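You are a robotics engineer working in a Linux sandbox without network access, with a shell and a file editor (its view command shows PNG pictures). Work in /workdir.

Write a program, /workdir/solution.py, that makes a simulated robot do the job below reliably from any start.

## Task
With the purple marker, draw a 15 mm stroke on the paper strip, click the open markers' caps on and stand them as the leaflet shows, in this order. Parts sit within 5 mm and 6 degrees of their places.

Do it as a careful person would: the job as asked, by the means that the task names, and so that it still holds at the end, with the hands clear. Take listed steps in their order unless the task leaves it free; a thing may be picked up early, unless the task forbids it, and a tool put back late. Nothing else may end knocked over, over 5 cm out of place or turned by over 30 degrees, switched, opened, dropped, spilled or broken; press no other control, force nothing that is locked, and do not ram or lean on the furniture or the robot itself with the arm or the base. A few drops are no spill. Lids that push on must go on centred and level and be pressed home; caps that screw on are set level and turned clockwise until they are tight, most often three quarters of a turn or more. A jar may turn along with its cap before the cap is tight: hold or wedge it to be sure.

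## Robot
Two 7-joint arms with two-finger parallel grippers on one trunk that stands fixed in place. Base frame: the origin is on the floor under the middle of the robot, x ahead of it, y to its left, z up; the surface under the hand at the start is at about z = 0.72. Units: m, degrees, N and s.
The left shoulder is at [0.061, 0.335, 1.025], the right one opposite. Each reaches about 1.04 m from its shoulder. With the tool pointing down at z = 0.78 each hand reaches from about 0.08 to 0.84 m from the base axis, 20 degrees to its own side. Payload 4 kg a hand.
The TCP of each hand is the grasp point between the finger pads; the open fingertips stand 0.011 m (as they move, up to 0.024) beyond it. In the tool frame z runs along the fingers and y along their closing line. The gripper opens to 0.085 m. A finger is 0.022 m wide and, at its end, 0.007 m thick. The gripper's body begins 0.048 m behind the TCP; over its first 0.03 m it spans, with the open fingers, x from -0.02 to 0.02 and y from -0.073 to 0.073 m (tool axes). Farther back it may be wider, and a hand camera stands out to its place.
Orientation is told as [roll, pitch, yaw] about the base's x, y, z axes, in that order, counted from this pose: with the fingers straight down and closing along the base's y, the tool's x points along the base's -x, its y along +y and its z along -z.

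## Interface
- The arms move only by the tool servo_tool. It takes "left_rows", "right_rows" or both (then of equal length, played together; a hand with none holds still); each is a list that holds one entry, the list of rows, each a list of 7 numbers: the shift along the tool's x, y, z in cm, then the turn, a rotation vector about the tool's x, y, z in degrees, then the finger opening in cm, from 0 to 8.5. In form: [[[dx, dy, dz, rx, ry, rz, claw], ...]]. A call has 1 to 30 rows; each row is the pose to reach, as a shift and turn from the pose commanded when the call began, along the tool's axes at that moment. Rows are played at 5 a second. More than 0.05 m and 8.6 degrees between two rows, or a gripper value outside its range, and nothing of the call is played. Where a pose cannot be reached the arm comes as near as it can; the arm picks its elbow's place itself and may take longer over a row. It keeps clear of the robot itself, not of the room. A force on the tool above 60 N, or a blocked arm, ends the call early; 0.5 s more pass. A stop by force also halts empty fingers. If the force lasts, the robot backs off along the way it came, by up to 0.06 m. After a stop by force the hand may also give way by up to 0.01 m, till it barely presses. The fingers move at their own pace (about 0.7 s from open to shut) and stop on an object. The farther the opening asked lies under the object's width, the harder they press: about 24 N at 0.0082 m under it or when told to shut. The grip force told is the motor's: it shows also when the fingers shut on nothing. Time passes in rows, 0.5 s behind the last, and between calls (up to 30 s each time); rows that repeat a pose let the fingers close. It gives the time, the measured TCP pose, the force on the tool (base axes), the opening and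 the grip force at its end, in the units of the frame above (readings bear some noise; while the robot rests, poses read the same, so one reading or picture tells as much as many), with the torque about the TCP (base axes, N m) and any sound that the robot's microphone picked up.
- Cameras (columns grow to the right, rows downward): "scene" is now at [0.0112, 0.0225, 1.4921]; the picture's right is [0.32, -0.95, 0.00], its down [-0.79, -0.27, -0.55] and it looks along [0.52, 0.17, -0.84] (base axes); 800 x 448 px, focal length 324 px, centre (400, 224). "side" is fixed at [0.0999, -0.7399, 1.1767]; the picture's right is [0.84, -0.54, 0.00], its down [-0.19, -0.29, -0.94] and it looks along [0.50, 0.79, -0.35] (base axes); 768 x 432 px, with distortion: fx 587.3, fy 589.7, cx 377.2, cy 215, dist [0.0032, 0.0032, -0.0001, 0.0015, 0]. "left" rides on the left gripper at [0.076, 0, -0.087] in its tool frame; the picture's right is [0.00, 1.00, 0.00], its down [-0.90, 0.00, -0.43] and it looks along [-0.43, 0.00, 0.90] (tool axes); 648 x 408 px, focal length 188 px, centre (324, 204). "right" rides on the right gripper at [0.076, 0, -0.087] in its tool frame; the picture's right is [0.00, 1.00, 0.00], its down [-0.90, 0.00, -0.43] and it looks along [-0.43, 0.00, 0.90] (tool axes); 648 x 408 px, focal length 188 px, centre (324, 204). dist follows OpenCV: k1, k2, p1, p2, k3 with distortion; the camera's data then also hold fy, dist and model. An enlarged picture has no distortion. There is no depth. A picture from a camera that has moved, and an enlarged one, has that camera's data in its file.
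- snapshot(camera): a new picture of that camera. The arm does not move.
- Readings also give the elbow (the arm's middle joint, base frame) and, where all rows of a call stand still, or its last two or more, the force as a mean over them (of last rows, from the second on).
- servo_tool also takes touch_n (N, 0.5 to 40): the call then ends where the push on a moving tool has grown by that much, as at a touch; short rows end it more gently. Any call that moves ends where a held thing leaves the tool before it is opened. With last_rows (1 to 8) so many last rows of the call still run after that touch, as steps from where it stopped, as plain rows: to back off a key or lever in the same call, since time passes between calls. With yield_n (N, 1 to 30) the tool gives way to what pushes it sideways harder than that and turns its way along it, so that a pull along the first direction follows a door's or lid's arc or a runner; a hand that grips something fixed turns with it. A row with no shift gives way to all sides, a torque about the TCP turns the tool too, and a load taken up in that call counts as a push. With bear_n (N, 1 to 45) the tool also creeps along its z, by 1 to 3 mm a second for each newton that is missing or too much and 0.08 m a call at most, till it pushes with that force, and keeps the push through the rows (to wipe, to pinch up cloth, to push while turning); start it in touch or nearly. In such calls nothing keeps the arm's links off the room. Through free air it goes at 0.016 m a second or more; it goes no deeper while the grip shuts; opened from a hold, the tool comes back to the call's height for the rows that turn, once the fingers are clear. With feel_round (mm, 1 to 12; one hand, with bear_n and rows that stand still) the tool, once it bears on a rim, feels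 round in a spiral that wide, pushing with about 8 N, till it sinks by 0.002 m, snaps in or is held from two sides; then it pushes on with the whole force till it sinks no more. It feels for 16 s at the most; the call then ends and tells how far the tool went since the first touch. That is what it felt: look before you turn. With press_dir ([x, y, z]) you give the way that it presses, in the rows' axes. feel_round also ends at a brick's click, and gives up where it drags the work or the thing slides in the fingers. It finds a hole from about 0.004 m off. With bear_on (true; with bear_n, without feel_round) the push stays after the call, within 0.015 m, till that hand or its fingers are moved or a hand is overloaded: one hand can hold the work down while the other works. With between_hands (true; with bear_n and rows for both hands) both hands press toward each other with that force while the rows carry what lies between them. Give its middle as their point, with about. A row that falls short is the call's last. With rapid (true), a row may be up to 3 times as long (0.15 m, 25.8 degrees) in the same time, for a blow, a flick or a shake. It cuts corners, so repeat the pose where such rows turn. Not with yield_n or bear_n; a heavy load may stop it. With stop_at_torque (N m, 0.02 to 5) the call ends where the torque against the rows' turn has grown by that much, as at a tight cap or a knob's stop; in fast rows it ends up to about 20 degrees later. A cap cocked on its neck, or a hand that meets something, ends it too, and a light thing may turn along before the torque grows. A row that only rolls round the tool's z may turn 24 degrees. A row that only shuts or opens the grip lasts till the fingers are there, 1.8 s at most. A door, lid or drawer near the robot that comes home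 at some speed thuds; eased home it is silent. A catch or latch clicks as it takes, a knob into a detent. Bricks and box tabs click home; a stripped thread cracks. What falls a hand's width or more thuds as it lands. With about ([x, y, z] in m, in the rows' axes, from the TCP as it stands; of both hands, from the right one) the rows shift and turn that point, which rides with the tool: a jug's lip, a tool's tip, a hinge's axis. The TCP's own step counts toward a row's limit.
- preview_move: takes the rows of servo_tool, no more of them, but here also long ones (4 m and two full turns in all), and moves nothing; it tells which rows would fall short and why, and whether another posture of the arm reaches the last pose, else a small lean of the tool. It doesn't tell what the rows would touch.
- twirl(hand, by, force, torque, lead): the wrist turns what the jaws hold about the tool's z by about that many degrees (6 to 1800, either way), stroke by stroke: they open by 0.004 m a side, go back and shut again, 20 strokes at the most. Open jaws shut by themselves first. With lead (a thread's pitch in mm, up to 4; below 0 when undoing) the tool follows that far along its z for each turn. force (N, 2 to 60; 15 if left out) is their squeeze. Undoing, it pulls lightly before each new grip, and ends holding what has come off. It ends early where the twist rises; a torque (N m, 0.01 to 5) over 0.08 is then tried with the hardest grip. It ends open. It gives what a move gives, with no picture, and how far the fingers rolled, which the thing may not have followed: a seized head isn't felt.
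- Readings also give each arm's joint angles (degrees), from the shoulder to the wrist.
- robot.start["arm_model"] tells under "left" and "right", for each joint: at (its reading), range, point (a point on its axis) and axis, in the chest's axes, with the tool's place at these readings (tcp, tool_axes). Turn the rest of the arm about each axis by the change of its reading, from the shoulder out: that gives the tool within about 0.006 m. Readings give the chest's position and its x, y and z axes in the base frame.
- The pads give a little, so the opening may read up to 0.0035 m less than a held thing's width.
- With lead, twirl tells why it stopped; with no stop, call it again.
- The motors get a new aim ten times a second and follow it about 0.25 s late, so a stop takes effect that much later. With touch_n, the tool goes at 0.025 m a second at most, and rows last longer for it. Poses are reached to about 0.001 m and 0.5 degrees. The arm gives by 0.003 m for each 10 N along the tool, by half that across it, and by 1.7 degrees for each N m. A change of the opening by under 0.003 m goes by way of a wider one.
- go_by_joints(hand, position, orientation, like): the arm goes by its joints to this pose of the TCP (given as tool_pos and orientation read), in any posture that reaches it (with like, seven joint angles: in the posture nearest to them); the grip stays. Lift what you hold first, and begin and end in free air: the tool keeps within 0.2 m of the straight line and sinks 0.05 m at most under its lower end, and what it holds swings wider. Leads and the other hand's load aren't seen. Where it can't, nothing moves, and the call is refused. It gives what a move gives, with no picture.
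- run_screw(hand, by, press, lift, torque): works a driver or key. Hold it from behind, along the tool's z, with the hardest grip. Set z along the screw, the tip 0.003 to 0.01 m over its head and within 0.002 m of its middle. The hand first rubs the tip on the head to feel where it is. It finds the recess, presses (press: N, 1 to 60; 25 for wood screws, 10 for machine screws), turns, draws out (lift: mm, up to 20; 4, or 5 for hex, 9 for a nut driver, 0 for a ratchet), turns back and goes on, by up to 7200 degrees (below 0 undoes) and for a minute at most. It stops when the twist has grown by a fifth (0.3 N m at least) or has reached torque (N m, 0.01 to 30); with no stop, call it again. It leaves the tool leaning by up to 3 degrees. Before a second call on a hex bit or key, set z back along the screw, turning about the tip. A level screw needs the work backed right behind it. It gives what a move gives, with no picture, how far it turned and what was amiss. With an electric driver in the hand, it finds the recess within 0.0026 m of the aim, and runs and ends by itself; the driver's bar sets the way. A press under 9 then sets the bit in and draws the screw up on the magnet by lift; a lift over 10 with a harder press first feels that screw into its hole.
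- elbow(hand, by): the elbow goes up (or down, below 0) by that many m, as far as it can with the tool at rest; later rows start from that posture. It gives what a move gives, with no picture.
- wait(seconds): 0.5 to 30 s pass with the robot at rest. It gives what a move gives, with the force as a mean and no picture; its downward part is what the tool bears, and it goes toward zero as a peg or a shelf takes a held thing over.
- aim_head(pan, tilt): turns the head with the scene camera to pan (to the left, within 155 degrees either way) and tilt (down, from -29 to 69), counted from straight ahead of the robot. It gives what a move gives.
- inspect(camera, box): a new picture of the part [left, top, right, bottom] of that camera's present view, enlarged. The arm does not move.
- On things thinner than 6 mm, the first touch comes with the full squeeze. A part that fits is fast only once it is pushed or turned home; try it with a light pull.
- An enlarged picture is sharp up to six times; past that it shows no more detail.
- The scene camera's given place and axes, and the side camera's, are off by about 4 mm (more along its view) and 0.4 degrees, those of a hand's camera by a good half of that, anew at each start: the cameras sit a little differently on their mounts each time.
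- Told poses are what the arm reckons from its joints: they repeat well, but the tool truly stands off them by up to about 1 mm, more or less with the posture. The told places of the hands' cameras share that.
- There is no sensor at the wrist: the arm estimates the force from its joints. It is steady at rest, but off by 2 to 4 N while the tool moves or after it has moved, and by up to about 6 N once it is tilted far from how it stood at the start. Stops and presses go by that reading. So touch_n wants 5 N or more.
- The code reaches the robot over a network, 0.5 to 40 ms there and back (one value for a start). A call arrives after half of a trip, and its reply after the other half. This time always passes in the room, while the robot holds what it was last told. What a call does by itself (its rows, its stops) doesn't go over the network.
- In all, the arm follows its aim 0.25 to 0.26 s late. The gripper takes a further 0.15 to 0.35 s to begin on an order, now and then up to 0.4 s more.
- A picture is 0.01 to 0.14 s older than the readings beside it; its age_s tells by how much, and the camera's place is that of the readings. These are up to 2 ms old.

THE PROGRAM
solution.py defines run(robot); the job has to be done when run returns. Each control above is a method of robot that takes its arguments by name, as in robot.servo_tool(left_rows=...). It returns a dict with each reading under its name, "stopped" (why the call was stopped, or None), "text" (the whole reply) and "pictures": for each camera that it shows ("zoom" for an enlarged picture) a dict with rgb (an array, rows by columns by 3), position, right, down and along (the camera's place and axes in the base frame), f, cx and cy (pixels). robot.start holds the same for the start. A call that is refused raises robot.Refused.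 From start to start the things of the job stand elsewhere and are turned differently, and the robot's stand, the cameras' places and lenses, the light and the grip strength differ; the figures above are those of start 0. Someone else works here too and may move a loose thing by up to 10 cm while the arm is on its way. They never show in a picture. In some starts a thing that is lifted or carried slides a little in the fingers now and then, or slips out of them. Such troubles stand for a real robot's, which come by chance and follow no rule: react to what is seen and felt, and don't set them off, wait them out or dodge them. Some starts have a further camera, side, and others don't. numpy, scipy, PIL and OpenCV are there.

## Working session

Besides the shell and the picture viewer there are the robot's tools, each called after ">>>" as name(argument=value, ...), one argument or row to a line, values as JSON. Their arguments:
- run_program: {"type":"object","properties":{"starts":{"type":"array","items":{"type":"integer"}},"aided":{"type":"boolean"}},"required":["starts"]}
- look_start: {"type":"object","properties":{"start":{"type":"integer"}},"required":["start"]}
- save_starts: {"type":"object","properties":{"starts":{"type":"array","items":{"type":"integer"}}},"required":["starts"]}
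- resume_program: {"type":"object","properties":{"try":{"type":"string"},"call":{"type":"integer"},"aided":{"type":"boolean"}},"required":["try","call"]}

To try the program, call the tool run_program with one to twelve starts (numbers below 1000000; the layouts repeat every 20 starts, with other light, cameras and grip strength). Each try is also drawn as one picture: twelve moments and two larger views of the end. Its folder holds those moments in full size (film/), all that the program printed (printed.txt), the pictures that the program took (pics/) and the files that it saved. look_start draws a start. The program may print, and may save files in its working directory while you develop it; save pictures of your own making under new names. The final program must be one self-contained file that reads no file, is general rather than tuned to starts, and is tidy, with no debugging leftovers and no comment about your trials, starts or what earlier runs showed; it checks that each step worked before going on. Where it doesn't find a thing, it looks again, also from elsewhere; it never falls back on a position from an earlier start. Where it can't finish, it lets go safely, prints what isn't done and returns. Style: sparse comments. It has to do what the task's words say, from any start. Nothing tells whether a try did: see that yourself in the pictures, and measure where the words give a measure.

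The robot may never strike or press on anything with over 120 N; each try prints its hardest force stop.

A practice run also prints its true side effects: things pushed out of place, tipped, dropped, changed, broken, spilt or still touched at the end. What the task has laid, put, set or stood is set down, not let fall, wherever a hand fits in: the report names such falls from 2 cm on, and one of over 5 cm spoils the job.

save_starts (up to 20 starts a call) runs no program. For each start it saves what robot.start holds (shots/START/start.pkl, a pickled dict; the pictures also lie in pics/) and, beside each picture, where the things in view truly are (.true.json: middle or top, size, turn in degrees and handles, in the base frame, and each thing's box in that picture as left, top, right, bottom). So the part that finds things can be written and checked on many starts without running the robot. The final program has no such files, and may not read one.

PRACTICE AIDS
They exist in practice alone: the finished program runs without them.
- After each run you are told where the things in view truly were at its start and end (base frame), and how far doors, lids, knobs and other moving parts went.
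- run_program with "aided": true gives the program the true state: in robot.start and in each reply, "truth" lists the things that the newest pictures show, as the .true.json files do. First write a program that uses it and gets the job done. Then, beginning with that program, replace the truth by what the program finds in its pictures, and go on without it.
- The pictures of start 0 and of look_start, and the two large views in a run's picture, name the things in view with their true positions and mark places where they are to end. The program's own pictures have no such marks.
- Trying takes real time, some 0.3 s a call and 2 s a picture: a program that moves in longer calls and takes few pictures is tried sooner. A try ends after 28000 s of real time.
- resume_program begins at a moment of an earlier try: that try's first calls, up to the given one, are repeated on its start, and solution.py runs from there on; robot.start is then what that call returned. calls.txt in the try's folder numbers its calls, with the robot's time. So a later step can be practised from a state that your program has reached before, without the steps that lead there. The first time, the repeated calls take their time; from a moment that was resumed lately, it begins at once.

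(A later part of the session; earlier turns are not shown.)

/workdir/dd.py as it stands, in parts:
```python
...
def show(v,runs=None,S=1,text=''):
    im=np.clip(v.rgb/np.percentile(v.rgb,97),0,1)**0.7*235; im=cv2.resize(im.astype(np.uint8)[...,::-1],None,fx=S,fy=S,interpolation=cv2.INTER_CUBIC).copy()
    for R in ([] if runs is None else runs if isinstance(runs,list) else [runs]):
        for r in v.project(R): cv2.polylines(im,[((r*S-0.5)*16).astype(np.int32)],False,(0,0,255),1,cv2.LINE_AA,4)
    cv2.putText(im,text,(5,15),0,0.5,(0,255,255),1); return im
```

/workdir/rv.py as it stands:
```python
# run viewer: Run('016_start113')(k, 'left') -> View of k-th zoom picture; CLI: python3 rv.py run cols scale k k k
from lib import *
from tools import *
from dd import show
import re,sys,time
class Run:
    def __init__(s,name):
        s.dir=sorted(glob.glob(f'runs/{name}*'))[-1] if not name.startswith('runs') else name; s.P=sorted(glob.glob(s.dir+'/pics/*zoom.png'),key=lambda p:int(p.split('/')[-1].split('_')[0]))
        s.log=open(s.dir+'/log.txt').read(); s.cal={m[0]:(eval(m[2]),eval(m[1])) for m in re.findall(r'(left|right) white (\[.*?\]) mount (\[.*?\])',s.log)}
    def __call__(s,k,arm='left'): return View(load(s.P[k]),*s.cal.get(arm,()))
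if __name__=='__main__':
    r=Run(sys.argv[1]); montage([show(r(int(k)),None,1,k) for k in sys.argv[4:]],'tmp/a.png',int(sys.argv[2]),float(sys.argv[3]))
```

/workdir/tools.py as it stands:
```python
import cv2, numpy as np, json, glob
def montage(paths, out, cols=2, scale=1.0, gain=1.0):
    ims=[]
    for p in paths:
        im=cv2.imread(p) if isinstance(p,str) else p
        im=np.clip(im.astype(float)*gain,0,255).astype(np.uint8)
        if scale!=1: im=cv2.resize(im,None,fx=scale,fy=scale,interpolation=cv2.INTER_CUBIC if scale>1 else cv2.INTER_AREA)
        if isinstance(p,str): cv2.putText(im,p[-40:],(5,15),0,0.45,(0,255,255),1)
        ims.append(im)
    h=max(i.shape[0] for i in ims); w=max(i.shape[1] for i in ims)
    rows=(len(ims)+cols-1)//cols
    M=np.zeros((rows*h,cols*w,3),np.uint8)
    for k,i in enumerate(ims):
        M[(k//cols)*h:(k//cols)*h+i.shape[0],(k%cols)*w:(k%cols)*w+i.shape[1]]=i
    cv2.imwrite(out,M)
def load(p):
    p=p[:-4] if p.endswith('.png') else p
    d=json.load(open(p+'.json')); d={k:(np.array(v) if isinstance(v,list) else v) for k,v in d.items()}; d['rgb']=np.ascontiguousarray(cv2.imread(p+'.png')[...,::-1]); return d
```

>>> run_program(
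  starts=[50001,50002,50003,50004,50005,50007,50008,50009],
  aided=true,
)

```text
start 50001: the program ran to its end; ended at 576 s after 461 calls; force stops 0; side effects: none; picture: runs/023_start50001/film.png
truly, at the start (base frame, m): purple marker middle [0.566, -0.268, 0.738], turned -94.0 degrees; paper strip middle [0.725, -0.128, 0.724], its own corners [[0.576, -0.082, 0.722], [0.578, -0.175, 0.739], [0.869, -0.168, 0.747], [0.872, -0.077, 0.727]], 100% lying open; bamboo stand middle [0.624, 0.001, 0.743], turned 99.0 degrees; yellow marker middle [0.558, -0.361, 0.738], turned -94.0 degrees; orange marker middle [0.57, -0.206, 0.738], turned -94.0 degrees; pink marker middle [0.553, -0.423, 0.738], turned -95.0 degrees; lime marker middle [0.561, -0.33, 0.738], turned -95.0 degrees; teal marker middle [0.568, -0.237, 0.738], turned -95.0 degrees; brown marker middle [0.556, -0.39, 0.738], turned -94.0 degrees; grey marker middle [0.563, -0.299, 0.738], turned -94.0 degrees; yellow marker cap middle [0.606, 0.274, 0.745], turned -94.0 degrees; orange marker cap middle [0.647, 0.228, 0.745], turned -94.0 degrees; pink marker cap middle [0.613, 0.357, 0.745], turned -94.0 degrees; purple marker cap middle [0.653, 0.312, 0.745], turned -94.0 degrees; lime marker cap middle [0.603, 0.232, 0.745], turned -94.0 degrees; teal marker cap middle [0.657, 0.354, 0.745], turned -94.0 degrees
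truly, at the end (base frame, m): purple marker middle [0.563, -0.27, 0.738], turned -95.0 degrees; paper strip middle [0.725, -0.128, 0.724], its own corners [[0.576, -0.082, 0.722], [0.578, -0.175, 0.739], [0.869, -0.168, 0.747], [0.872, -0.077, 0.727]], 100% lying open; bamboo stand middle [0.624, 0.001, 0.743], turned 99.0 degrees; yellow marker middle [0.557, -0.364, 0.738], turned -94.0 degrees; orange marker middle [0.57, -0.209, 0.738], turned -95.0 degrees; pink marker middle [0.553, -0.426, 0.738], turned -95.0 degrees; lime marker middle [0.56, -0.331, 0.738], turned -94.0 degrees; teal marker middle [0.568, -0.24, 0.738], turned -94.0 degrees; brown marker middle [0.555, -0.395, 0.738], turned -94.0 degrees; grey marker middle [0.563, -0.3, 0.738], turned -94.0 degrees; yellow marker cap middle [0.629, 0.265, 0.736], turned -129.0 degrees; orange marker cap middle [0.647, 0.229, 0.745], turned -95.0 degrees; pink marker cap middle [0.613, 0.358, 0.745], turned -94.0 degrees; purple marker cap middle [0.618, -0.275, 0.738], turned -95.0 degrees; lime marker cap middle [0.603, 0.232, 0.745], turned -94.0 degrees; teal marker cap middle [0.657, 0.354, 0.745], turned -94.0 degrees
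blocked (injected); looking again
blocked (injected); looking again
blocked (injected); looking again
blocked (injected); looking again
blocked (injected); looking again
blocked (injected); looking again
no click (injected); looking again
no click (injected); looking again
no click (injected); looking again
no click (injected); looking again
no click (injected); looking again
no click (injected); looking again
no click (injected); looking again
no click (injected); looking again
no click (injected); looking again
no click (injected); looking again
no click (injected); looking again
no click (injected); looking again
[]

start 50002: the program ran to its end; ended at 335 s after 218 calls; force stops 0; side effects: none; picture: runs/023_start50002/film.png
truly, at the start (base frame, m): purple marker middle [0.528, -0.128, 0.738], turned -94.0 degrees; paper strip middle [0.676, 0.077, 0.724], its own corners [[0.53, 0.13, 0.722], [0.526, 0.036, 0.735], [0.822, 0.029, 0.746], [0.826, 0.12, 0.72]], 100% lying open; bamboo stand middle [0.615, 0.212, 0.743], turned 173.0 degrees; yellow marker middle [0.522, -0.221, 0.738], turned -94.0 degrees; orange marker middle [0.532, -0.066, 0.738], turned -94.0 degrees; pink marker middle [0.518, -0.283, 0.738], turned -94.0 degrees; lime marker middle [0.524, -0.19, 0.738], turned -94.0 degrees; teal marker middle [0.53, -0.097, 0.738], turned -94.0 degrees; brown marker middle [0.52, -0.25, 0.738], turned -94.0 degrees; grey marker middle [0.526, -0.159, 0.738], turned -94.0 degrees; yellow marker cap middle [0.562, 0.414, 0.745], turned -94.0 degrees; orange marker cap middle [0.603, 0.369, 0.745], turned -94.0 degrees; pink marker cap middle [0.568, 0.498, 0.745], turned -94.0 degrees; purple marker cap middle [0.609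, 0.453, 0.745], turned -94.0 degrees; lime marker cap middle [0.559, 0.372, 0.745], turned -94.0 degrees; teal marker cap middle [0.612, 0.495, 0.745], turned -94.0 degrees
truly, at the end (base frame, m): purple marker middle [0.549, 0.191, 0.794], turned 31.0 degrees; paper strip middle [0.676, 0.077, 0.724], its own corners [[0.53, 0.13, 0.722], [0.526, 0.036, 0.735], [0.822, 0.029, 0.746], [0.826, 0.12, 0.72]], 100% lying open; bamboo stand middle [0.615, 0.212, 0.743], turned 173.0 degrees; yellow marker middle [0.674, 0.177, 0.794], turned 29.0 degrees; orange marker middle [0.632, 0.182, 0.794], turned -19.0 degrees; pink marker middle [0.517, -0.284, 0.738], turned -94.0 degrees; lime marker middle [0.524, -0.192, 0.738], turned -94.0 degrees; teal marker middle [0.53, -0.099, 0.738], turned -94.0 degrees; brown marker middle [0.519, -0.253, 0.738], turned -94.0 degrees; grey marker middle [0.526, -0.161, 0.738], turned -94.0 degrees; yellow marker cap middle [0.674, 0.177, 0.85], turned -94.0 degrees; orange marker cap middle [0.632, 0.181, 0.85], turned -95.0 degrees; pink marker cap middle [0.568, 0.498, 0.745], turned -94.0 degrees; purple marker cap middle [0.549, 0.191, 0.849], turned -95.0 degrees; lime marker cap middle [0.559, 0.372, 0.745], turned -94.0 degrees; teal marker cap middle [0.612, 0.495, 0.745], turned -94.0 degrees
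the purple cap is not where it was; looking again
the purple marker is not where it was; looking again
the marker and its hole do not show; looking again
['purple', 'yellow', 'orange']

start 50003: the program ran to its end; ended at 365 s after 228 calls; force stops 0; side effects: none; picture: runs/023_start50003/film.png
truly, at the start (base frame, m): purple marker middle [0.539, -0.126, 0.738], turned -89.0 degrees; paper strip middle [0.676, 0.023, 0.726], its own corners [[0.526, 0.066, 0.723], [0.529, -0.026, 0.744], [0.826, -0.02, 0.734], [0.822, 0.075, 0.72]], 100% lying open; bamboo stand middle [0.656, 0.123, 0.745], turned -52.0 degrees; yellow marker middle [0.54, -0.219, 0.738], turned -89.0 degrees; orange marker middle [0.539, -0.064, 0.738], turned -89.0 degrees; pink marker middle [0.541, -0.281, 0.738], turned -89.0 degrees; lime marker middle [0.54, -0.188, 0.738], turned -89.0 degrees; teal marker middle [0.539, -0.095, 0.738], turned -89.0 degrees; brown marker middle [0.541, -0.248, 0.738], turned -89.0 degrees; grey marker middle [0.54, -0.157, 0.738], turned -89.0 degrees; yellow marker cap middle [0.532, 0.417, 0.745], turned -89.0 degrees; orange marker cap middle [0.577, 0.376, 0.745], turned -89.0 degrees; pink marker cap middle [0.531, 0.501, 0.745], turned -89.0 degrees; purple marker cap middle [0.576, 0.46, 0.745], turned -89.0 degrees; lime marker cap middle [0.533, 0.375, 0.745], turned -89.0 degrees; teal marker cap middle [0.575, 0.502, 0.745], turned -89.0 degrees
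truly, at the end (base frame, m): purple marker middle [0.717, 0.093, 0.796], turned 32.0 degrees; paper strip middle [0.676, 0.023, 0.726], its own corners [[0.526, 0.066, 0.723], [0.529, -0.026, 0.744], [0.826, -0.02, 0.733], [0.823, 0.075, 0.72]], 100% lying open; bamboo stand middle [0.656, 0.123, 0.745], turned -52.0 degrees; yellow marker middle [0.64, 0.191, 0.794], turned 10.0 degrees; orange marker middle [0.497, 0.067, 0.728], turned 109.0 degrees; pink marker middle [0.541, -0.282, 0.738], turned -89.0 degrees; lime marker middle [0.54, -0.189, 0.738], turned -89.0 degrees; teal marker middle [0.539, -0.096, 0.738], turned -89.0 degrees; brown marker middle [0.54, -0.249, 0.738], turned -89.0 degrees; grey marker middle [0.539, -0.158, 0.738], turned -89.0 degrees; yellow marker cap middle [0.64, 0.192, 0.849], turned -88.0 degrees; orange marker cap middle [0.444, 0.048, 0.729], turned -70.0 degrees; pink marker cap middle [0.531, 0.501, 0.745], turned -89.0 degrees; purple marker cap middle [0.717, 0.094, 0.851], turned -82.0 degrees; lime marker cap middle [0.533, 0.375, 0.745], turned -89.0 degrees; teal marker cap middle [0.575, 0.502, 0.745], turned -89.0 degrees
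the left hand lost its load; looking again
the right hand lost its load; looking again
the left hand lost its load; looking again
['purple', 'yellow', 'orange']

start 50004: the program ran to its end; ended at 677 s after 379 calls; force stops 0; side effects: none; picture: runs/023_start50004/film.png
truly, at the start (base frame, m): purple marker middle [0.512, -0.195, 0.738], turned -93.0 degrees; paper strip middle [0.675, -0.027, 0.724], its own corners [[0.526, 0.019, 0.72], [0.527, -0.074, 0.738], [0.824, -0.072, 0.733], [0.823, 0.023, 0.72]], 100% lying open; bamboo stand middle [0.635, 0.141, 0.745], turned 50.0 degrees; yellow marker middle [0.508, -0.288, 0.738], turned -93.0 degrees; orange marker middle [0.515, -0.133, 0.738], turned -93.0 degrees; pink marker middle [0.505, -0.35, 0.738], turned -93.0 degrees; lime marker middle [0.51, -0.257, 0.738], turned -93.0 degrees; teal marker middle [0.514, -0.164, 0.738], turned -93.0 degrees; brown marker middle [0.507, -0.318, 0.738], turned -93.0 degrees; grey marker middle [0.511, -0.226, 0.738], turned -93.0 degrees; yellow marker cap middle [0.535, 0.348, 0.745], turned -93.0 degrees; orange marker cap middle [0.578, 0.304, 0.745], turned -93.0 degrees; pink marker cap middle [0.539, 0.431, 0.745], turned -93.0 degrees; purple marker cap middle [0.581, 0.387, 0.745], turned -93.0 degrees; lime marker cap middle [0.534, 0.306, 0.745], turned -93.0 degrees; teal marker cap middle [0.583, 0.429, 0.745], turned -93.0 degrees
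truly, at the end (base frame, m): purple marker middle [0.512, -0.195, 0.738], turned -93.0 degrees; paper strip middle [0.675, -0.027, 0.724], its own corners [[0.526, 0.019, 0.72], [0.527, -0.074, 0.738], [0.824, -0.072, 0.733], [0.823, 0.023, 0.72]], 100% lying open; bamboo stand middle [0.635, 0.141, 0.745], turned 50.0 degrees; yellow marker middle [0.57, 0.111, 0.794], turned 35.0 degrees; orange marker middle [0.515, -0.133, 0.738], turned -93.0 degrees; pink marker middle [0.505, -0.35, 0.738], turned -93.0 degrees; lime marker middle [0.51, -0.257, 0.738], turned -93.0 degrees; teal marker middle [0.514, -0.164, 0.738], turned -93.0 degrees; brown marker middle [0.507, -0.318, 0.738], turned -93.0 degrees; grey marker middle [0.511, -0.226, 0.738], turned -93.0 degrees; yellow marker cap middle [0.57, 0.111, 0.849], turned -93.0 degrees; orange marker cap middle [0.578, 0.304, 0.745], turned -93.0 degrees; pink marker cap middle [0.54, 0.432, 0.745], turned -93.0 degrees; purple marker cap middle [0.567, 0.415, 0.736], turned -154.0 degrees; lime marker cap middle [0.534, 0.306, 0.745], turned -93.0 degrees; teal marker cap middle [0.584, 0.429, 0.745], turned -93.0 degrees
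the left hand lost its load; looking again
something is in the way of the purple cap; looking on
the left arm did not get there: stopped in row 3 (left hand): the force on the tool changed by as much as was asked; the commanded pose now lies on the row's line, as far along as the tool got; looking again
something is in the way of the purple cap; looking on
the purple cap is not where it was; looking on
the left arm did not get there: stopped in row 3 (left hand): the force on the tool changed by as much as was asked; the commanded pose now lies on the row's line, as far along as the tool got; looking again
something is in the way of the purple cap; looking on
the purple cap is not where it was; looking on
the purple cap is not where it was; looking on
the left arm did not get there: stopped in row 3 (left hand): the force on the tool changed by as much as was asked; the commanded pose now lies on the row's line, as far along as the tool got; looking again
something is in the way of the purple cap; looking on
the purple cap is not where it was; looking on
the left arm did not get there: stopped in row 3 (left hand): the force on the tool changed by as much as was asked; the commanded pose now lies on the row's line, as far along as the tool got; looking again
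something is in the way of the purple cap; looking on
the purple cap is not where it was; looking on
the left arm did not get there: stopped in row 3 (left hand): the force on the tool changed by as much as was asked; the commanded pose now lies on the row's line, as far along as the tool got; looking again
['yellow']

start 50005: the program ran to its end; ended at 350 s after 221 calls; force stops 0; side effects: none; picture: runs/023_start50005/film.png
truly, at the start (base frame, m): purple marker middle [0.508, -0.132, 0.738], turned -92.0 degrees; paper strip middle [0.675, 0.023, 0.724], its own corners [[0.526, 0.069, 0.72], [0.527, -0.024, 0.738], [0.824, -0.022, 0.733], [0.823, 0.073, 0.72]], 100% lying open; bamboo stand middle [0.561, 0.176, 0.743], turned 109.0 degrees; yellow marker middle [0.505, -0.225, 0.738], turned -92.0 degrees; orange marker middle [0.511, -0.07, 0.738], turned -92.0 degrees; pink marker middle [0.502, -0.287, 0.738], turned -92.0 degrees; lime marker middle [0.506, -0.194, 0.738], turned -92.0 degrees; teal marker middle [0.51, -0.101, 0.738], turned -92.0 degrees; brown marker middle [0.503, -0.254, 0.738], turned -92.0 degrees; grey marker middle [0.507, -0.163, 0.738], turned -92.0 degrees; yellow marker cap middle [0.529, 0.411, 0.745], turned -92.0 degrees; orange marker cap middle [0.571, 0.367, 0.745], turned -92.0 degrees; pink marker cap middle [0.532, 0.495, 0.745], turned -92.0 degrees; purple marker cap middle [0.574, 0.451, 0.745], turned -92.0 degrees; lime marker cap middle [0.527, 0.369, 0.745], turned -92.0 degrees; teal marker cap middle [0.576, 0.493, 0.745], turned -92.0 degrees
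truly, at the end (base frame, m): purple marker middle [0.513, 0.226, 0.794], turned 32.0 degrees; paper strip middle [0.675, 0.023, 0.724], its own corners [[0.526, 0.069, 0.72], [0.527, -0.024, 0.738], [0.824, -0.022, 0.733], [0.823, 0.073, 0.72]], 100% lying open; bamboo stand middle [0.561, 0.176, 0.743], turned 109.0 degrees; yellow marker middle [0.554, 0.107, 0.794], turned 31.0 degrees; orange marker middle [0.541, 0.147, 0.794], turned -13.0 degrees; pink marker middle [0.502, -0.288, 0.738], turned -92.0 degrees; lime marker middle [0.506, -0.195, 0.738], turned -92.0 degrees; teal marker middle [0.509, -0.102, 0.738], turned -92.0 degrees; brown marker middle [0.503, -0.257, 0.738], turned -92.0 degrees; grey marker middle [0.507, -0.164, 0.738], turned -92.0 degrees; yellow marker cap middle [0.554, 0.107, 0.849], turned -91.0 degrees; orange marker cap middle [0.541, 0.147, 0.849], turned -92.0 degrees; pink marker cap middle [0.532, 0.495, 0.745], turned -92.0 degrees; purple marker cap middle [0.513, 0.226, 0.849], turned -92.0 degrees; lime marker cap middle [0.527, 0.369, 0.745], turned -92.0 degrees; teal marker cap middle [0.576, 0.493, 0.745], turned -92.0 degrees
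the purple cap is not where it was; looking again
the purple marker is not where it was; looking again
the marker and its hole do not show; looking again
['purple', 'yellow', 'orange']

start 50007: the program ran to its end; ended at 350 s after 218 calls; force stops 0; side effects: none; picture: runs/023_start50007/film.png
truly, at the start (base frame, m): purple marker middle [0.572, -0.124, 0.738], turned -86.0 degrees; paper strip middle [0.675, 0.023, 0.724], its own corners [[0.526, 0.069, 0.72], [0.527, -0.024, 0.738], [0.824, -0.022, 0.733], [0.823, 0.073, 0.72]], 100% lying open; bamboo stand middle [0.629, 0.192, 0.745], turned -174.0 degrees; yellow marker middle [0.578, -0.217, 0.738], turned -86.0 degrees; orange marker middle [0.568, -0.062, 0.738], turned -86.0 degrees; pink marker middle [0.582, -0.279, 0.738], turned -86.0 degrees; lime marker middle [0.576, -0.186, 0.738], turned -86.0 degrees; teal marker middle [0.57, -0.093, 0.738], turned -86.0 degrees; brown marker middle [0.58, -0.246, 0.738], turned -86.0 degrees; grey marker middle [0.574, -0.155, 0.738], turned -86.0 degrees; yellow marker cap middle [0.537, 0.418, 0.745], turned -86.0 degrees; orange marker cap middle [0.583, 0.379, 0.745], turned -86.0 degrees; pink marker cap middle [0.532, 0.502, 0.745], turned -86.0 degrees; purple marker cap middle [0.578, 0.463, 0.745], turned -86.0 degrees; lime marker cap middle [0.539, 0.376, 0.745], turned -86.0 degrees; teal marker cap middle [0.576, 0.505, 0.745], turned -86.0 degrees
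truly, at the end (base frame, m): purple marker middle [0.568, 0.155, 0.794], turned 37.0 degrees; paper strip middle [0.675, 0.023, 0.724], its own corners [[0.526, 0.069, 0.72], [0.527, -0.024, 0.738], [0.824, -0.022, 0.733], [0.823, 0.073, 0.72]], 100% lying open; bamboo stand middle [0.629, 0.192, 0.745], turned -174.0 degrees; yellow marker middle [0.694, 0.169, 0.796], turned 32.0 degrees; orange marker middle [0.652, 0.165, 0.796], turned -12.0 degrees; pink marker middle [0.582, -0.28, 0.738], turned -86.0 degrees; lime marker middle [0.576, -0.188, 0.738], turned -86.0 degrees; teal marker middle [0.57, -0.095, 0.738], turned -86.0 degrees; brown marker middle [0.58, -0.248, 0.738], turned -86.0 degrees; grey marker middle [0.574, -0.157, 0.738], turned -86.0 degrees; yellow marker cap middle [0.692, 0.169, 0.852], turned -85.0 degrees; orange marker cap middle [0.651, 0.165, 0.851], turned -84.0 degrees; pink marker cap middle [0.532, 0.502, 0.745], turned -86.0 degrees; purple marker cap middle [0.567, 0.155, 0.849], turned -83.0 degrees; lime marker cap middle [0.539, 0.376, 0.745], turned -86.0 degrees; teal marker cap middle [0.576, 0.505, 0.745], turned -86.0 degrees
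the purple cap is not where it was; looking again
the purple marker is not where it was; looking again
the marker and its hole do not show; looking again
['purple', 'yellow', 'orange']

start 50008: the program ran to its end; ended at 575 s after 456 calls; force stops 0; side effects: none; picture: runs/023_start50008/film.png
truly, at the start (base frame, m): purple marker middle [0.442, -0.237, 0.738], turned -90.0 degrees; paper strip middle [0.575, -0.077, 0.724], its own corners [[0.426, -0.032, 0.722], [0.427, -0.126, 0.735], [0.724, -0.122, 0.732], [0.723, -0.027, 0.721]], 100% lying open; bamboo stand middle [0.467, 0.002, 0.743], turned -137.0 degrees; yellow marker middle [0.442, -0.33, 0.738], turned -90.0 degrees; orange marker middle [0.443, -0.175, 0.738], turned -90.0 degrees; pink marker middle [0.442, -0.392, 0.738], turned -90.0 degrees; lime marker middle [0.442, -0.299, 0.738], turned -90.0 degrees; teal marker middle [0.443, -0.206, 0.738], turned -90.0 degrees; brown marker middle [0.442, -0.359, 0.738], turned -90.0 degrees; grey marker middle [0.442, -0.268, 0.738], turned -90.0 degrees; yellow marker cap middle [0.444, 0.306, 0.745], turned -90.0 degrees; orange marker cap middle [0.487, 0.264, 0.745], turned -90.0 degrees; pink marker cap middle [0.444, 0.39, 0.745], turned -90.0 degrees; purple marker cap middle [0.488, 0.348, 0.745], turned -90.0 degrees; lime marker cap middle [0.443, 0.264, 0.745], turned -90.0 degrees; teal marker cap middle [0.488, 0.39, 0.745], turned -90.0 degrees
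truly, at the end (base frame, m): purple marker middle [0.442, -0.237, 0.738], turned -90.0 degrees; paper strip middle [0.575, -0.077, 0.724], its own corners [[0.426, -0.032, 0.722], [0.427, -0.126, 0.735], [0.724, -0.122, 0.732], [0.723, -0.027, 0.721]], 100% lying open; bamboo stand middle [0.467, 0.002, 0.743], turned -137.0 degrees; yellow marker middle [0.442, -0.33, 0.738], turned -90.0 degrees; orange marker middle [0.443, -0.175, 0.738], turned -90.0 degrees; pink marker middle [0.441, -0.392, 0.738], turned -90.0 degrees; lime marker middle [0.442, -0.298, 0.738], turned -90.0 degrees; teal marker middle [0.442, -0.206, 0.738], turned -90.0 degrees; brown marker middle [0.442, -0.36, 0.738], turned -90.0 degrees; grey marker middle [0.442, -0.268, 0.738], turned -90.0 degrees; yellow marker cap middle [0.444, 0.306, 0.745], turned -90.0 degrees; orange marker cap middle [0.487, 0.264, 0.745], turned -90.0 degrees; pink marker cap middle [0.444, 0.39, 0.745], turned -90.0 degrees; purple marker cap middle [0.497, -0.237, 0.738], turned -90.0 degrees; lime marker cap middle [0.443, 0.264, 0.745], turned -90.0 degrees; teal marker cap middle [0.488, 0.39, 0.745], turned -90.0 degrees
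blocked (injected); looking again
blocked (injected); looking again
blocked (injected); looking again
blocked (injected); looking again
blocked (injected); looking again
blocked (injected); looking again
no click (injected); looking again
no click (injected); looking again
no click (injected); looking again
no click (injected); looking again
no click (injected); looking again
no click (injected); looking again
no click (injected); looking again
no click (injected); looking again
no click (injected); looking again
no click (injected); looking again
no click (injected); looking again
no click (injected); looking again
[]

start 50009: the program ran to its end; ended at 629 s after 365 calls; force stops 0; side effects: none; picture: runs/023_start50009/film.png
truly, at the start (base frame, m): purple marker middle [0.593, -0.213, 0.738], turned -91.0 degrees; paper strip middle [0.715, -0.022, 0.724], its own corners [[0.569, 0.031, 0.722], [0.565, -0.063, 0.735], [0.861, -0.066, 0.75], [0.866, 0.02, 0.72]], 100% lying open; bamboo stand middle [0.691, 0.163, 0.745], turned -9.0 degrees; yellow marker middle [0.591, -0.306, 0.738], turned -91.0 degrees; orange marker middle [0.594, -0.15, 0.738], turned -91.0 degrees; pink marker middle [0.59, -0.368, 0.738], turned -91.0 degrees; lime marker middle [0.592, -0.275, 0.738], turned -91.0 degrees; teal marker middle [0.594, -0.182, 0.738], turned -91.0 degrees; brown marker middle [0.591, -0.335, 0.738], turned -91.0 degrees; grey marker middle [0.593, -0.243, 0.738], turned -91.0 degrees; yellow marker cap middle [0.601, 0.331, 0.745], turned -91.0 degrees; orange marker cap middle [0.645, 0.288, 0.745], turned -91.0 degrees; pink marker cap middle [0.603, 0.415, 0.745], turned -91.0 degrees; purple marker cap middle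 [0.646, 0.372, 0.745], turned -91.0 degrees; lime marker cap middle [0.601, 0.289, 0.745], turned -91.0 degrees; teal marker cap middle [0.647, 0.414, 0.745], turned -91.0 degrees
truly, at the end (base frame, m): purple marker middle [0.592, -0.213, 0.738], turned -91.0 degrees; paper strip middle [0.715, -0.022, 0.724], its own corners [[0.569, 0.031, 0.722], [0.565, -0.063, 0.735], [0.861, -0.066, 0.75], [0.866, 0.02, 0.72]], 100% lying open; bamboo stand middle [0.691, 0.163, 0.745], turned -9.0 degrees; yellow marker middle [0.633, 0.203, 0.794], turned 37.0 degrees; orange marker middle [0.594, -0.151, 0.738], turned -91.0 degrees; pink marker middle [0.59, -0.368, 0.738], turned -91.0 degrees; lime marker middle [0.592, -0.275, 0.738], turned -91.0 degrees; teal marker middle [0.594, -0.181, 0.738], turned -91.0 degrees; brown marker middle [0.591, -0.336, 0.738], turned -91.0 degrees; grey marker middle [0.592, -0.244, 0.738], turned -91.0 degrees; yellow marker cap middle [0.632, 0.203, 0.849], turned -90.0 degrees; orange marker cap middle [0.646, 0.287, 0.745], turned -95.0 degrees; pink marker cap middle [0.604, 0.414, 0.745], turned -91.0 degrees; purple marker cap middle [0.622, 0.279, 0.736], turned -28.0 degrees; lime marker cap middle [0.602, 0.287, 0.745], turned -90.0 degrees; teal marker cap middle [0.648, 0.413, 0.745], turned -91.0 degrees
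the left hand lost its load; looking again
something is in the way of the purple cap; looking on
the purple cap is not where it was; looking again
something is in the way of the purple cap; looking on
the purple cap is not where it was; looking again
something is in the way of the purple cap; looking on
the purple cap is not where it was; looking again
something is in the way of the purple cap; looking on
the left fingers missed; looking again
something is in the way of the purple cap; looking on
the left fingers missed; looking again
['yellow']
```

```bash
cd /workdir && grep -v -E " marker \[| cap \[|>> servo.*snap" runs/023_start50003/log.txt | sed -n '8,200p' | cut -c1-170 | grep -E "FAULT|SETBACK|fallen|close|stands|gap|not arrived"; echo; grep -E "FAULT|SETBACK|fallen|close|gap|not arrived" runs/023_start50004/log.txt | head -14 | cut -c1-150; echo; grep -E "FAULT|SETBACK|fallen|close|gap|not arrived" runs/023_start50009/log.txt | head -9 | cut -c1-150; echo;  grep -E "close|gap|not arrived" runs/023_start50001/log.txt | cut -c1-150
```

```text
026/p8 purple cap close [574.8 458.4 728. ] 0.553 0.6272 purple 0.1114
029/p8 left gap 0.0164
031/p8 FAULT slip ['slip', 'left', 'takeL', 1, np.float64(0.05999999999999997)] [570.5 460.4 855.2]
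033/p8 SETBACK ('purple',) the left hand lost its load
066/p18 purple cap close [575.3 458.3 728. ] 0.5383 0.6247 purple 0.1151
069/p18 left gap 0.0164
079/p21 purple marker close [ 538.9 -125.4  738.2    0.7] 0.7229 purple 0.05366
082/p21 right gap 0.0152
109/p28 purple stands [-0.4  2.7 65.5] 0.5251 purple
115/p30 yellow cap close [531.4 416.6 728. ] 0.6412 0.7432 orange 0.5812
118/p30 left gap 0.0164
126/p32 yellow marker close [ 539.9 -218.3  738.4    0.8] 0.7532 yellow 0.0467
129/p32 right gap 0.0152
130/p32 FAULT slip ['slip', 'right', 'takeR', 2, 0.2] [ 531.9 -218.4  953.4]
132/p32 SETBACK ('yellow',) the right hand lost its load
149/p34 yellow marker close [ 538.5 -217.9  737.4    0.8] 0.7422 yellow 0.04313
152/p34 right gap 0.0152
175/p39 yellow stands [-0.4  0.9 65.5] 0.5862 yellow
181/p41 orange cap close [575.8 375.  728. ] 0.5894 0.6751 orange 0.476
184/p41 left gap 0.0164
192/p43 orange marker close [538.  -63.8 738.3   0.7] 0.7353 orange 0.172
195/p43 right gap 0.0152
208/p45 FAULT slip ['slip', 'left', 'withdrawR', 3, np.float64(0.01)] [ 546.    83.3 1020.8]
210/p45 SETBACK ('orange',) the left hand lost its load
224/p46 orange stands [ 1.8  5.2 65.5] 0.3162 lime
228/p47 purple stands [ 0.5  1.8 65.5] 0.3764 purple
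228/p47 yellow stands [-0.1  1.5 65.5] 0.6886 yellow
228/p47 orange stands [ 1.7  3.8 65.5] 0.3372 lime

027/p8 purple cap close [580.6 388.1 728. ] 0.4991 0.6102 purple 0.08305
030/p8 left gap 0.0163
032/p8 FAULT slip ['slip', 'left', 'takeL', 1, np.float64(0.11999999999999997)] [576.3 390.1 915.2]
034/p8 SETBACK ('purple',) the left hand lost its load
047/p9 purple fallen cap [565.5 416.  730.7 119.1] 0.5144 0.1124
047/p9 purple fallen cap [558.2 292.8 727.4  -6.1] 0.3453 0.4339
051/p10 purple cap close [565.3 416.7 740.2 116.8] 0.5744 purple 0.1068
053/p10 left not arrived [ 0.8 -0.9 30.6] 
053/p10 SETBACK (recover) something is in the way of the purple cap
055/p11 purple fallen cap [564.6 419.8 727.8 -12.8] 0.3608 0.05333
055/p11 purple fallen cap [689.2 586.8 728.2 -28. ] 0.3654 0.4147
057/p12 purple fallen cap [552.3 289.2 728.9 137.2] 0.3204 0.463
060/p13 purple fallen cap [676.9 477.5 728.1  28.6] 0.3721 0.343
060/p13 purple fallen cap [674.2 460.9 728.4 206. ] 0.3141 0.3061

027/p8 purple cap close [646.  372.7 728. ] 0.5047 0.6114 purple 0.0958
030/p8 left gap 0.0167
040/p11 purple marker close [ 593.9 -213.2  738.    -1. ] 0.6918 purple 0.1255
043/p11 right gap 0.0153
047/p11 FAULT slip ['slip', 'left', 'takeL', 1, np.float64(0.13269876125165692)] [ 596.3  255.3 1077.2]
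049/p11 SETBACK ('purple',) the left hand lost its load
062/p12 purple fallen cap [623.8 284.2 728.6  57.6] 0.5007 0.05336
062/p12 purple fallen cap [647.6 271.4 728.3 168.9] 0.3823 0.4342
066/p13 purple cap close [622.2 284.1 737.9  57.5] 0.6026 purple 0.0329

027/p8 purple cap close [652.3 312.5 728. ] 0.5467 0.6063 purple 0.08381
030/p8 left gap 0.0167
040/p11 purple marker close [ 565.4 -268.6  737.9   -4.6] 0.7513 purple 0.1002
043/p11 right gap 0.0152
137/p15 right gap 0.0152
144/p15 right not arrived [-0.1  0.5  0.9] 
187/p17 yellow cap close [606.  273.9 728. ] 0.6478 0.7347 yellow 0.3592
190/p17 left gap 0.0167
198/p19 yellow marker close [ 558.1 -361.7  737.9   -4.6] 0.7659 yellow 0.07124
201/p19 right gap 0.0152
277/p19 left not arrived [ 0.1 -1.3 12.6] 
325/p21 orange cap close [646.6 228.6 728. ] 0.6056 0.6821 orange 0.3824
328/p21 left gap 0.0167
336/p23 orange marker close [ 570.2 -207.9  737.9   -4.7] 0.7556 orange 0.204
339/p23 right gap 0.0152
```

```bash
cd /workdir && python3 - <<'E'
from rv import *
a,b,c=Run('023_start50003'),Run('023_start50004'),Run('023_start50009')
montage([show(a(46),None,1,'50003 p46'),show(a(18),None,1,'p18'),show(b(10),None,1,'50004 p10'),show(c(13),None,1,'50009 p13')],'tmp/a.png',2,1.0)
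E
grep -n "" runs/023_start50001/calls.txt | sed -n '273,282p' | cut -c1-150; sed -n '/^277/p' runs/023_start50001/log.txt | cut -c1-150
```

```text
273:273 349.3 s servo_tool
274:274 350.2 s servo_tool
275:275 351.6 s servo_tool
276:276 353.1 s servo_tool
277:277 356.5 s servo_tool
278:278 358.0 s servo_tool
279:279 361.1 s servo_tool
280:280 362.5 s servo_tool
281:281 364.3 s servo_tool
282:282 367.8 s servo_tool
277/p19   >> servo_tool t 356.5 stopped in row 14 (left hand): the force on the tool changed by as much as was asked; the commanded pose now lies on t
277/p19 left not arrived [ 0.1 -1.3 12.6] 
```

View /workdir/tmp/a.png

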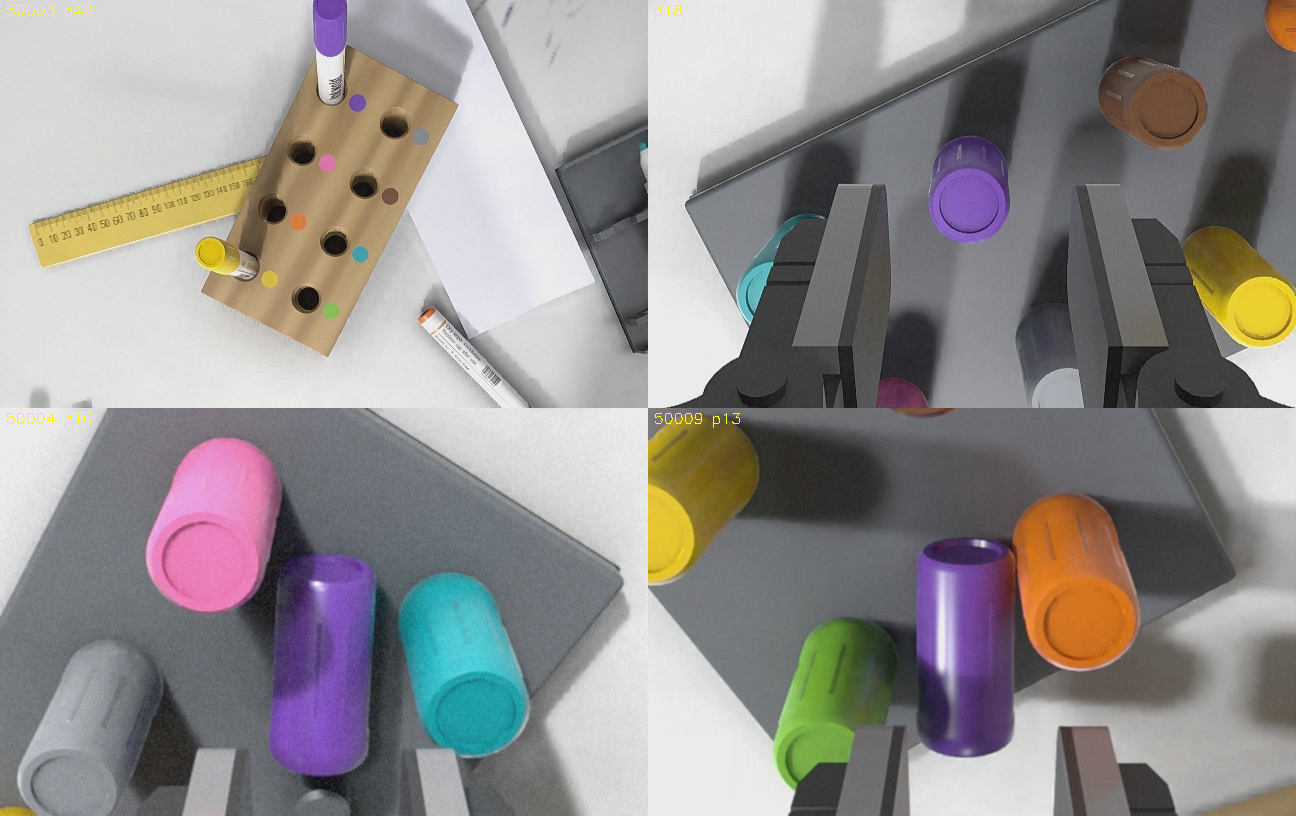

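```bash
cd /workdir && sh build.sh && wc -l src/*.py && cat build.sh && ls
```

```text
  157 src/a_core.py
   19 src/b0_dev.py
   14 src/b_mount.py
   87 src/c_shapes.py
  299 src/d_find.py
  166 src/f_arm.py
  403 src/g_job.py
 1145 total
cd /workdir
cat src/*.py > solution.py
sed "s#^LOG = open('log.txt', 'a')#LOG = open('/dev/null', 'a') if not __import__('os').environ.get('V') else __import__('sys').stdout#" solution.py > lib.py
__pycache__
aided1.py
aided2.py
an1.py
base.py
body.py
build.sh
cal.py
d8.py
dd.py
dr.py
drops.py
exp.py
faults.py
keep
lg.py
lib.py
mkf.py
p1.txt
pics
runs
rv.py
shots
show.py
solution.py
src
start0
t10.py
t11.py
t12.py
t13.py
t14.py
t15.py
t16.py
t17.py
t18.py
t19.py
t2.py
t20.py
t21.py
t22.py
t23.py
t24.py
t25.py
t26.py
t27.py
t3.py
t4.py
t5.py
t6.py
t7.py
t8.py
t9.py
t_mount.py
t_ov.py
tmp
tools.py
vw.py
```

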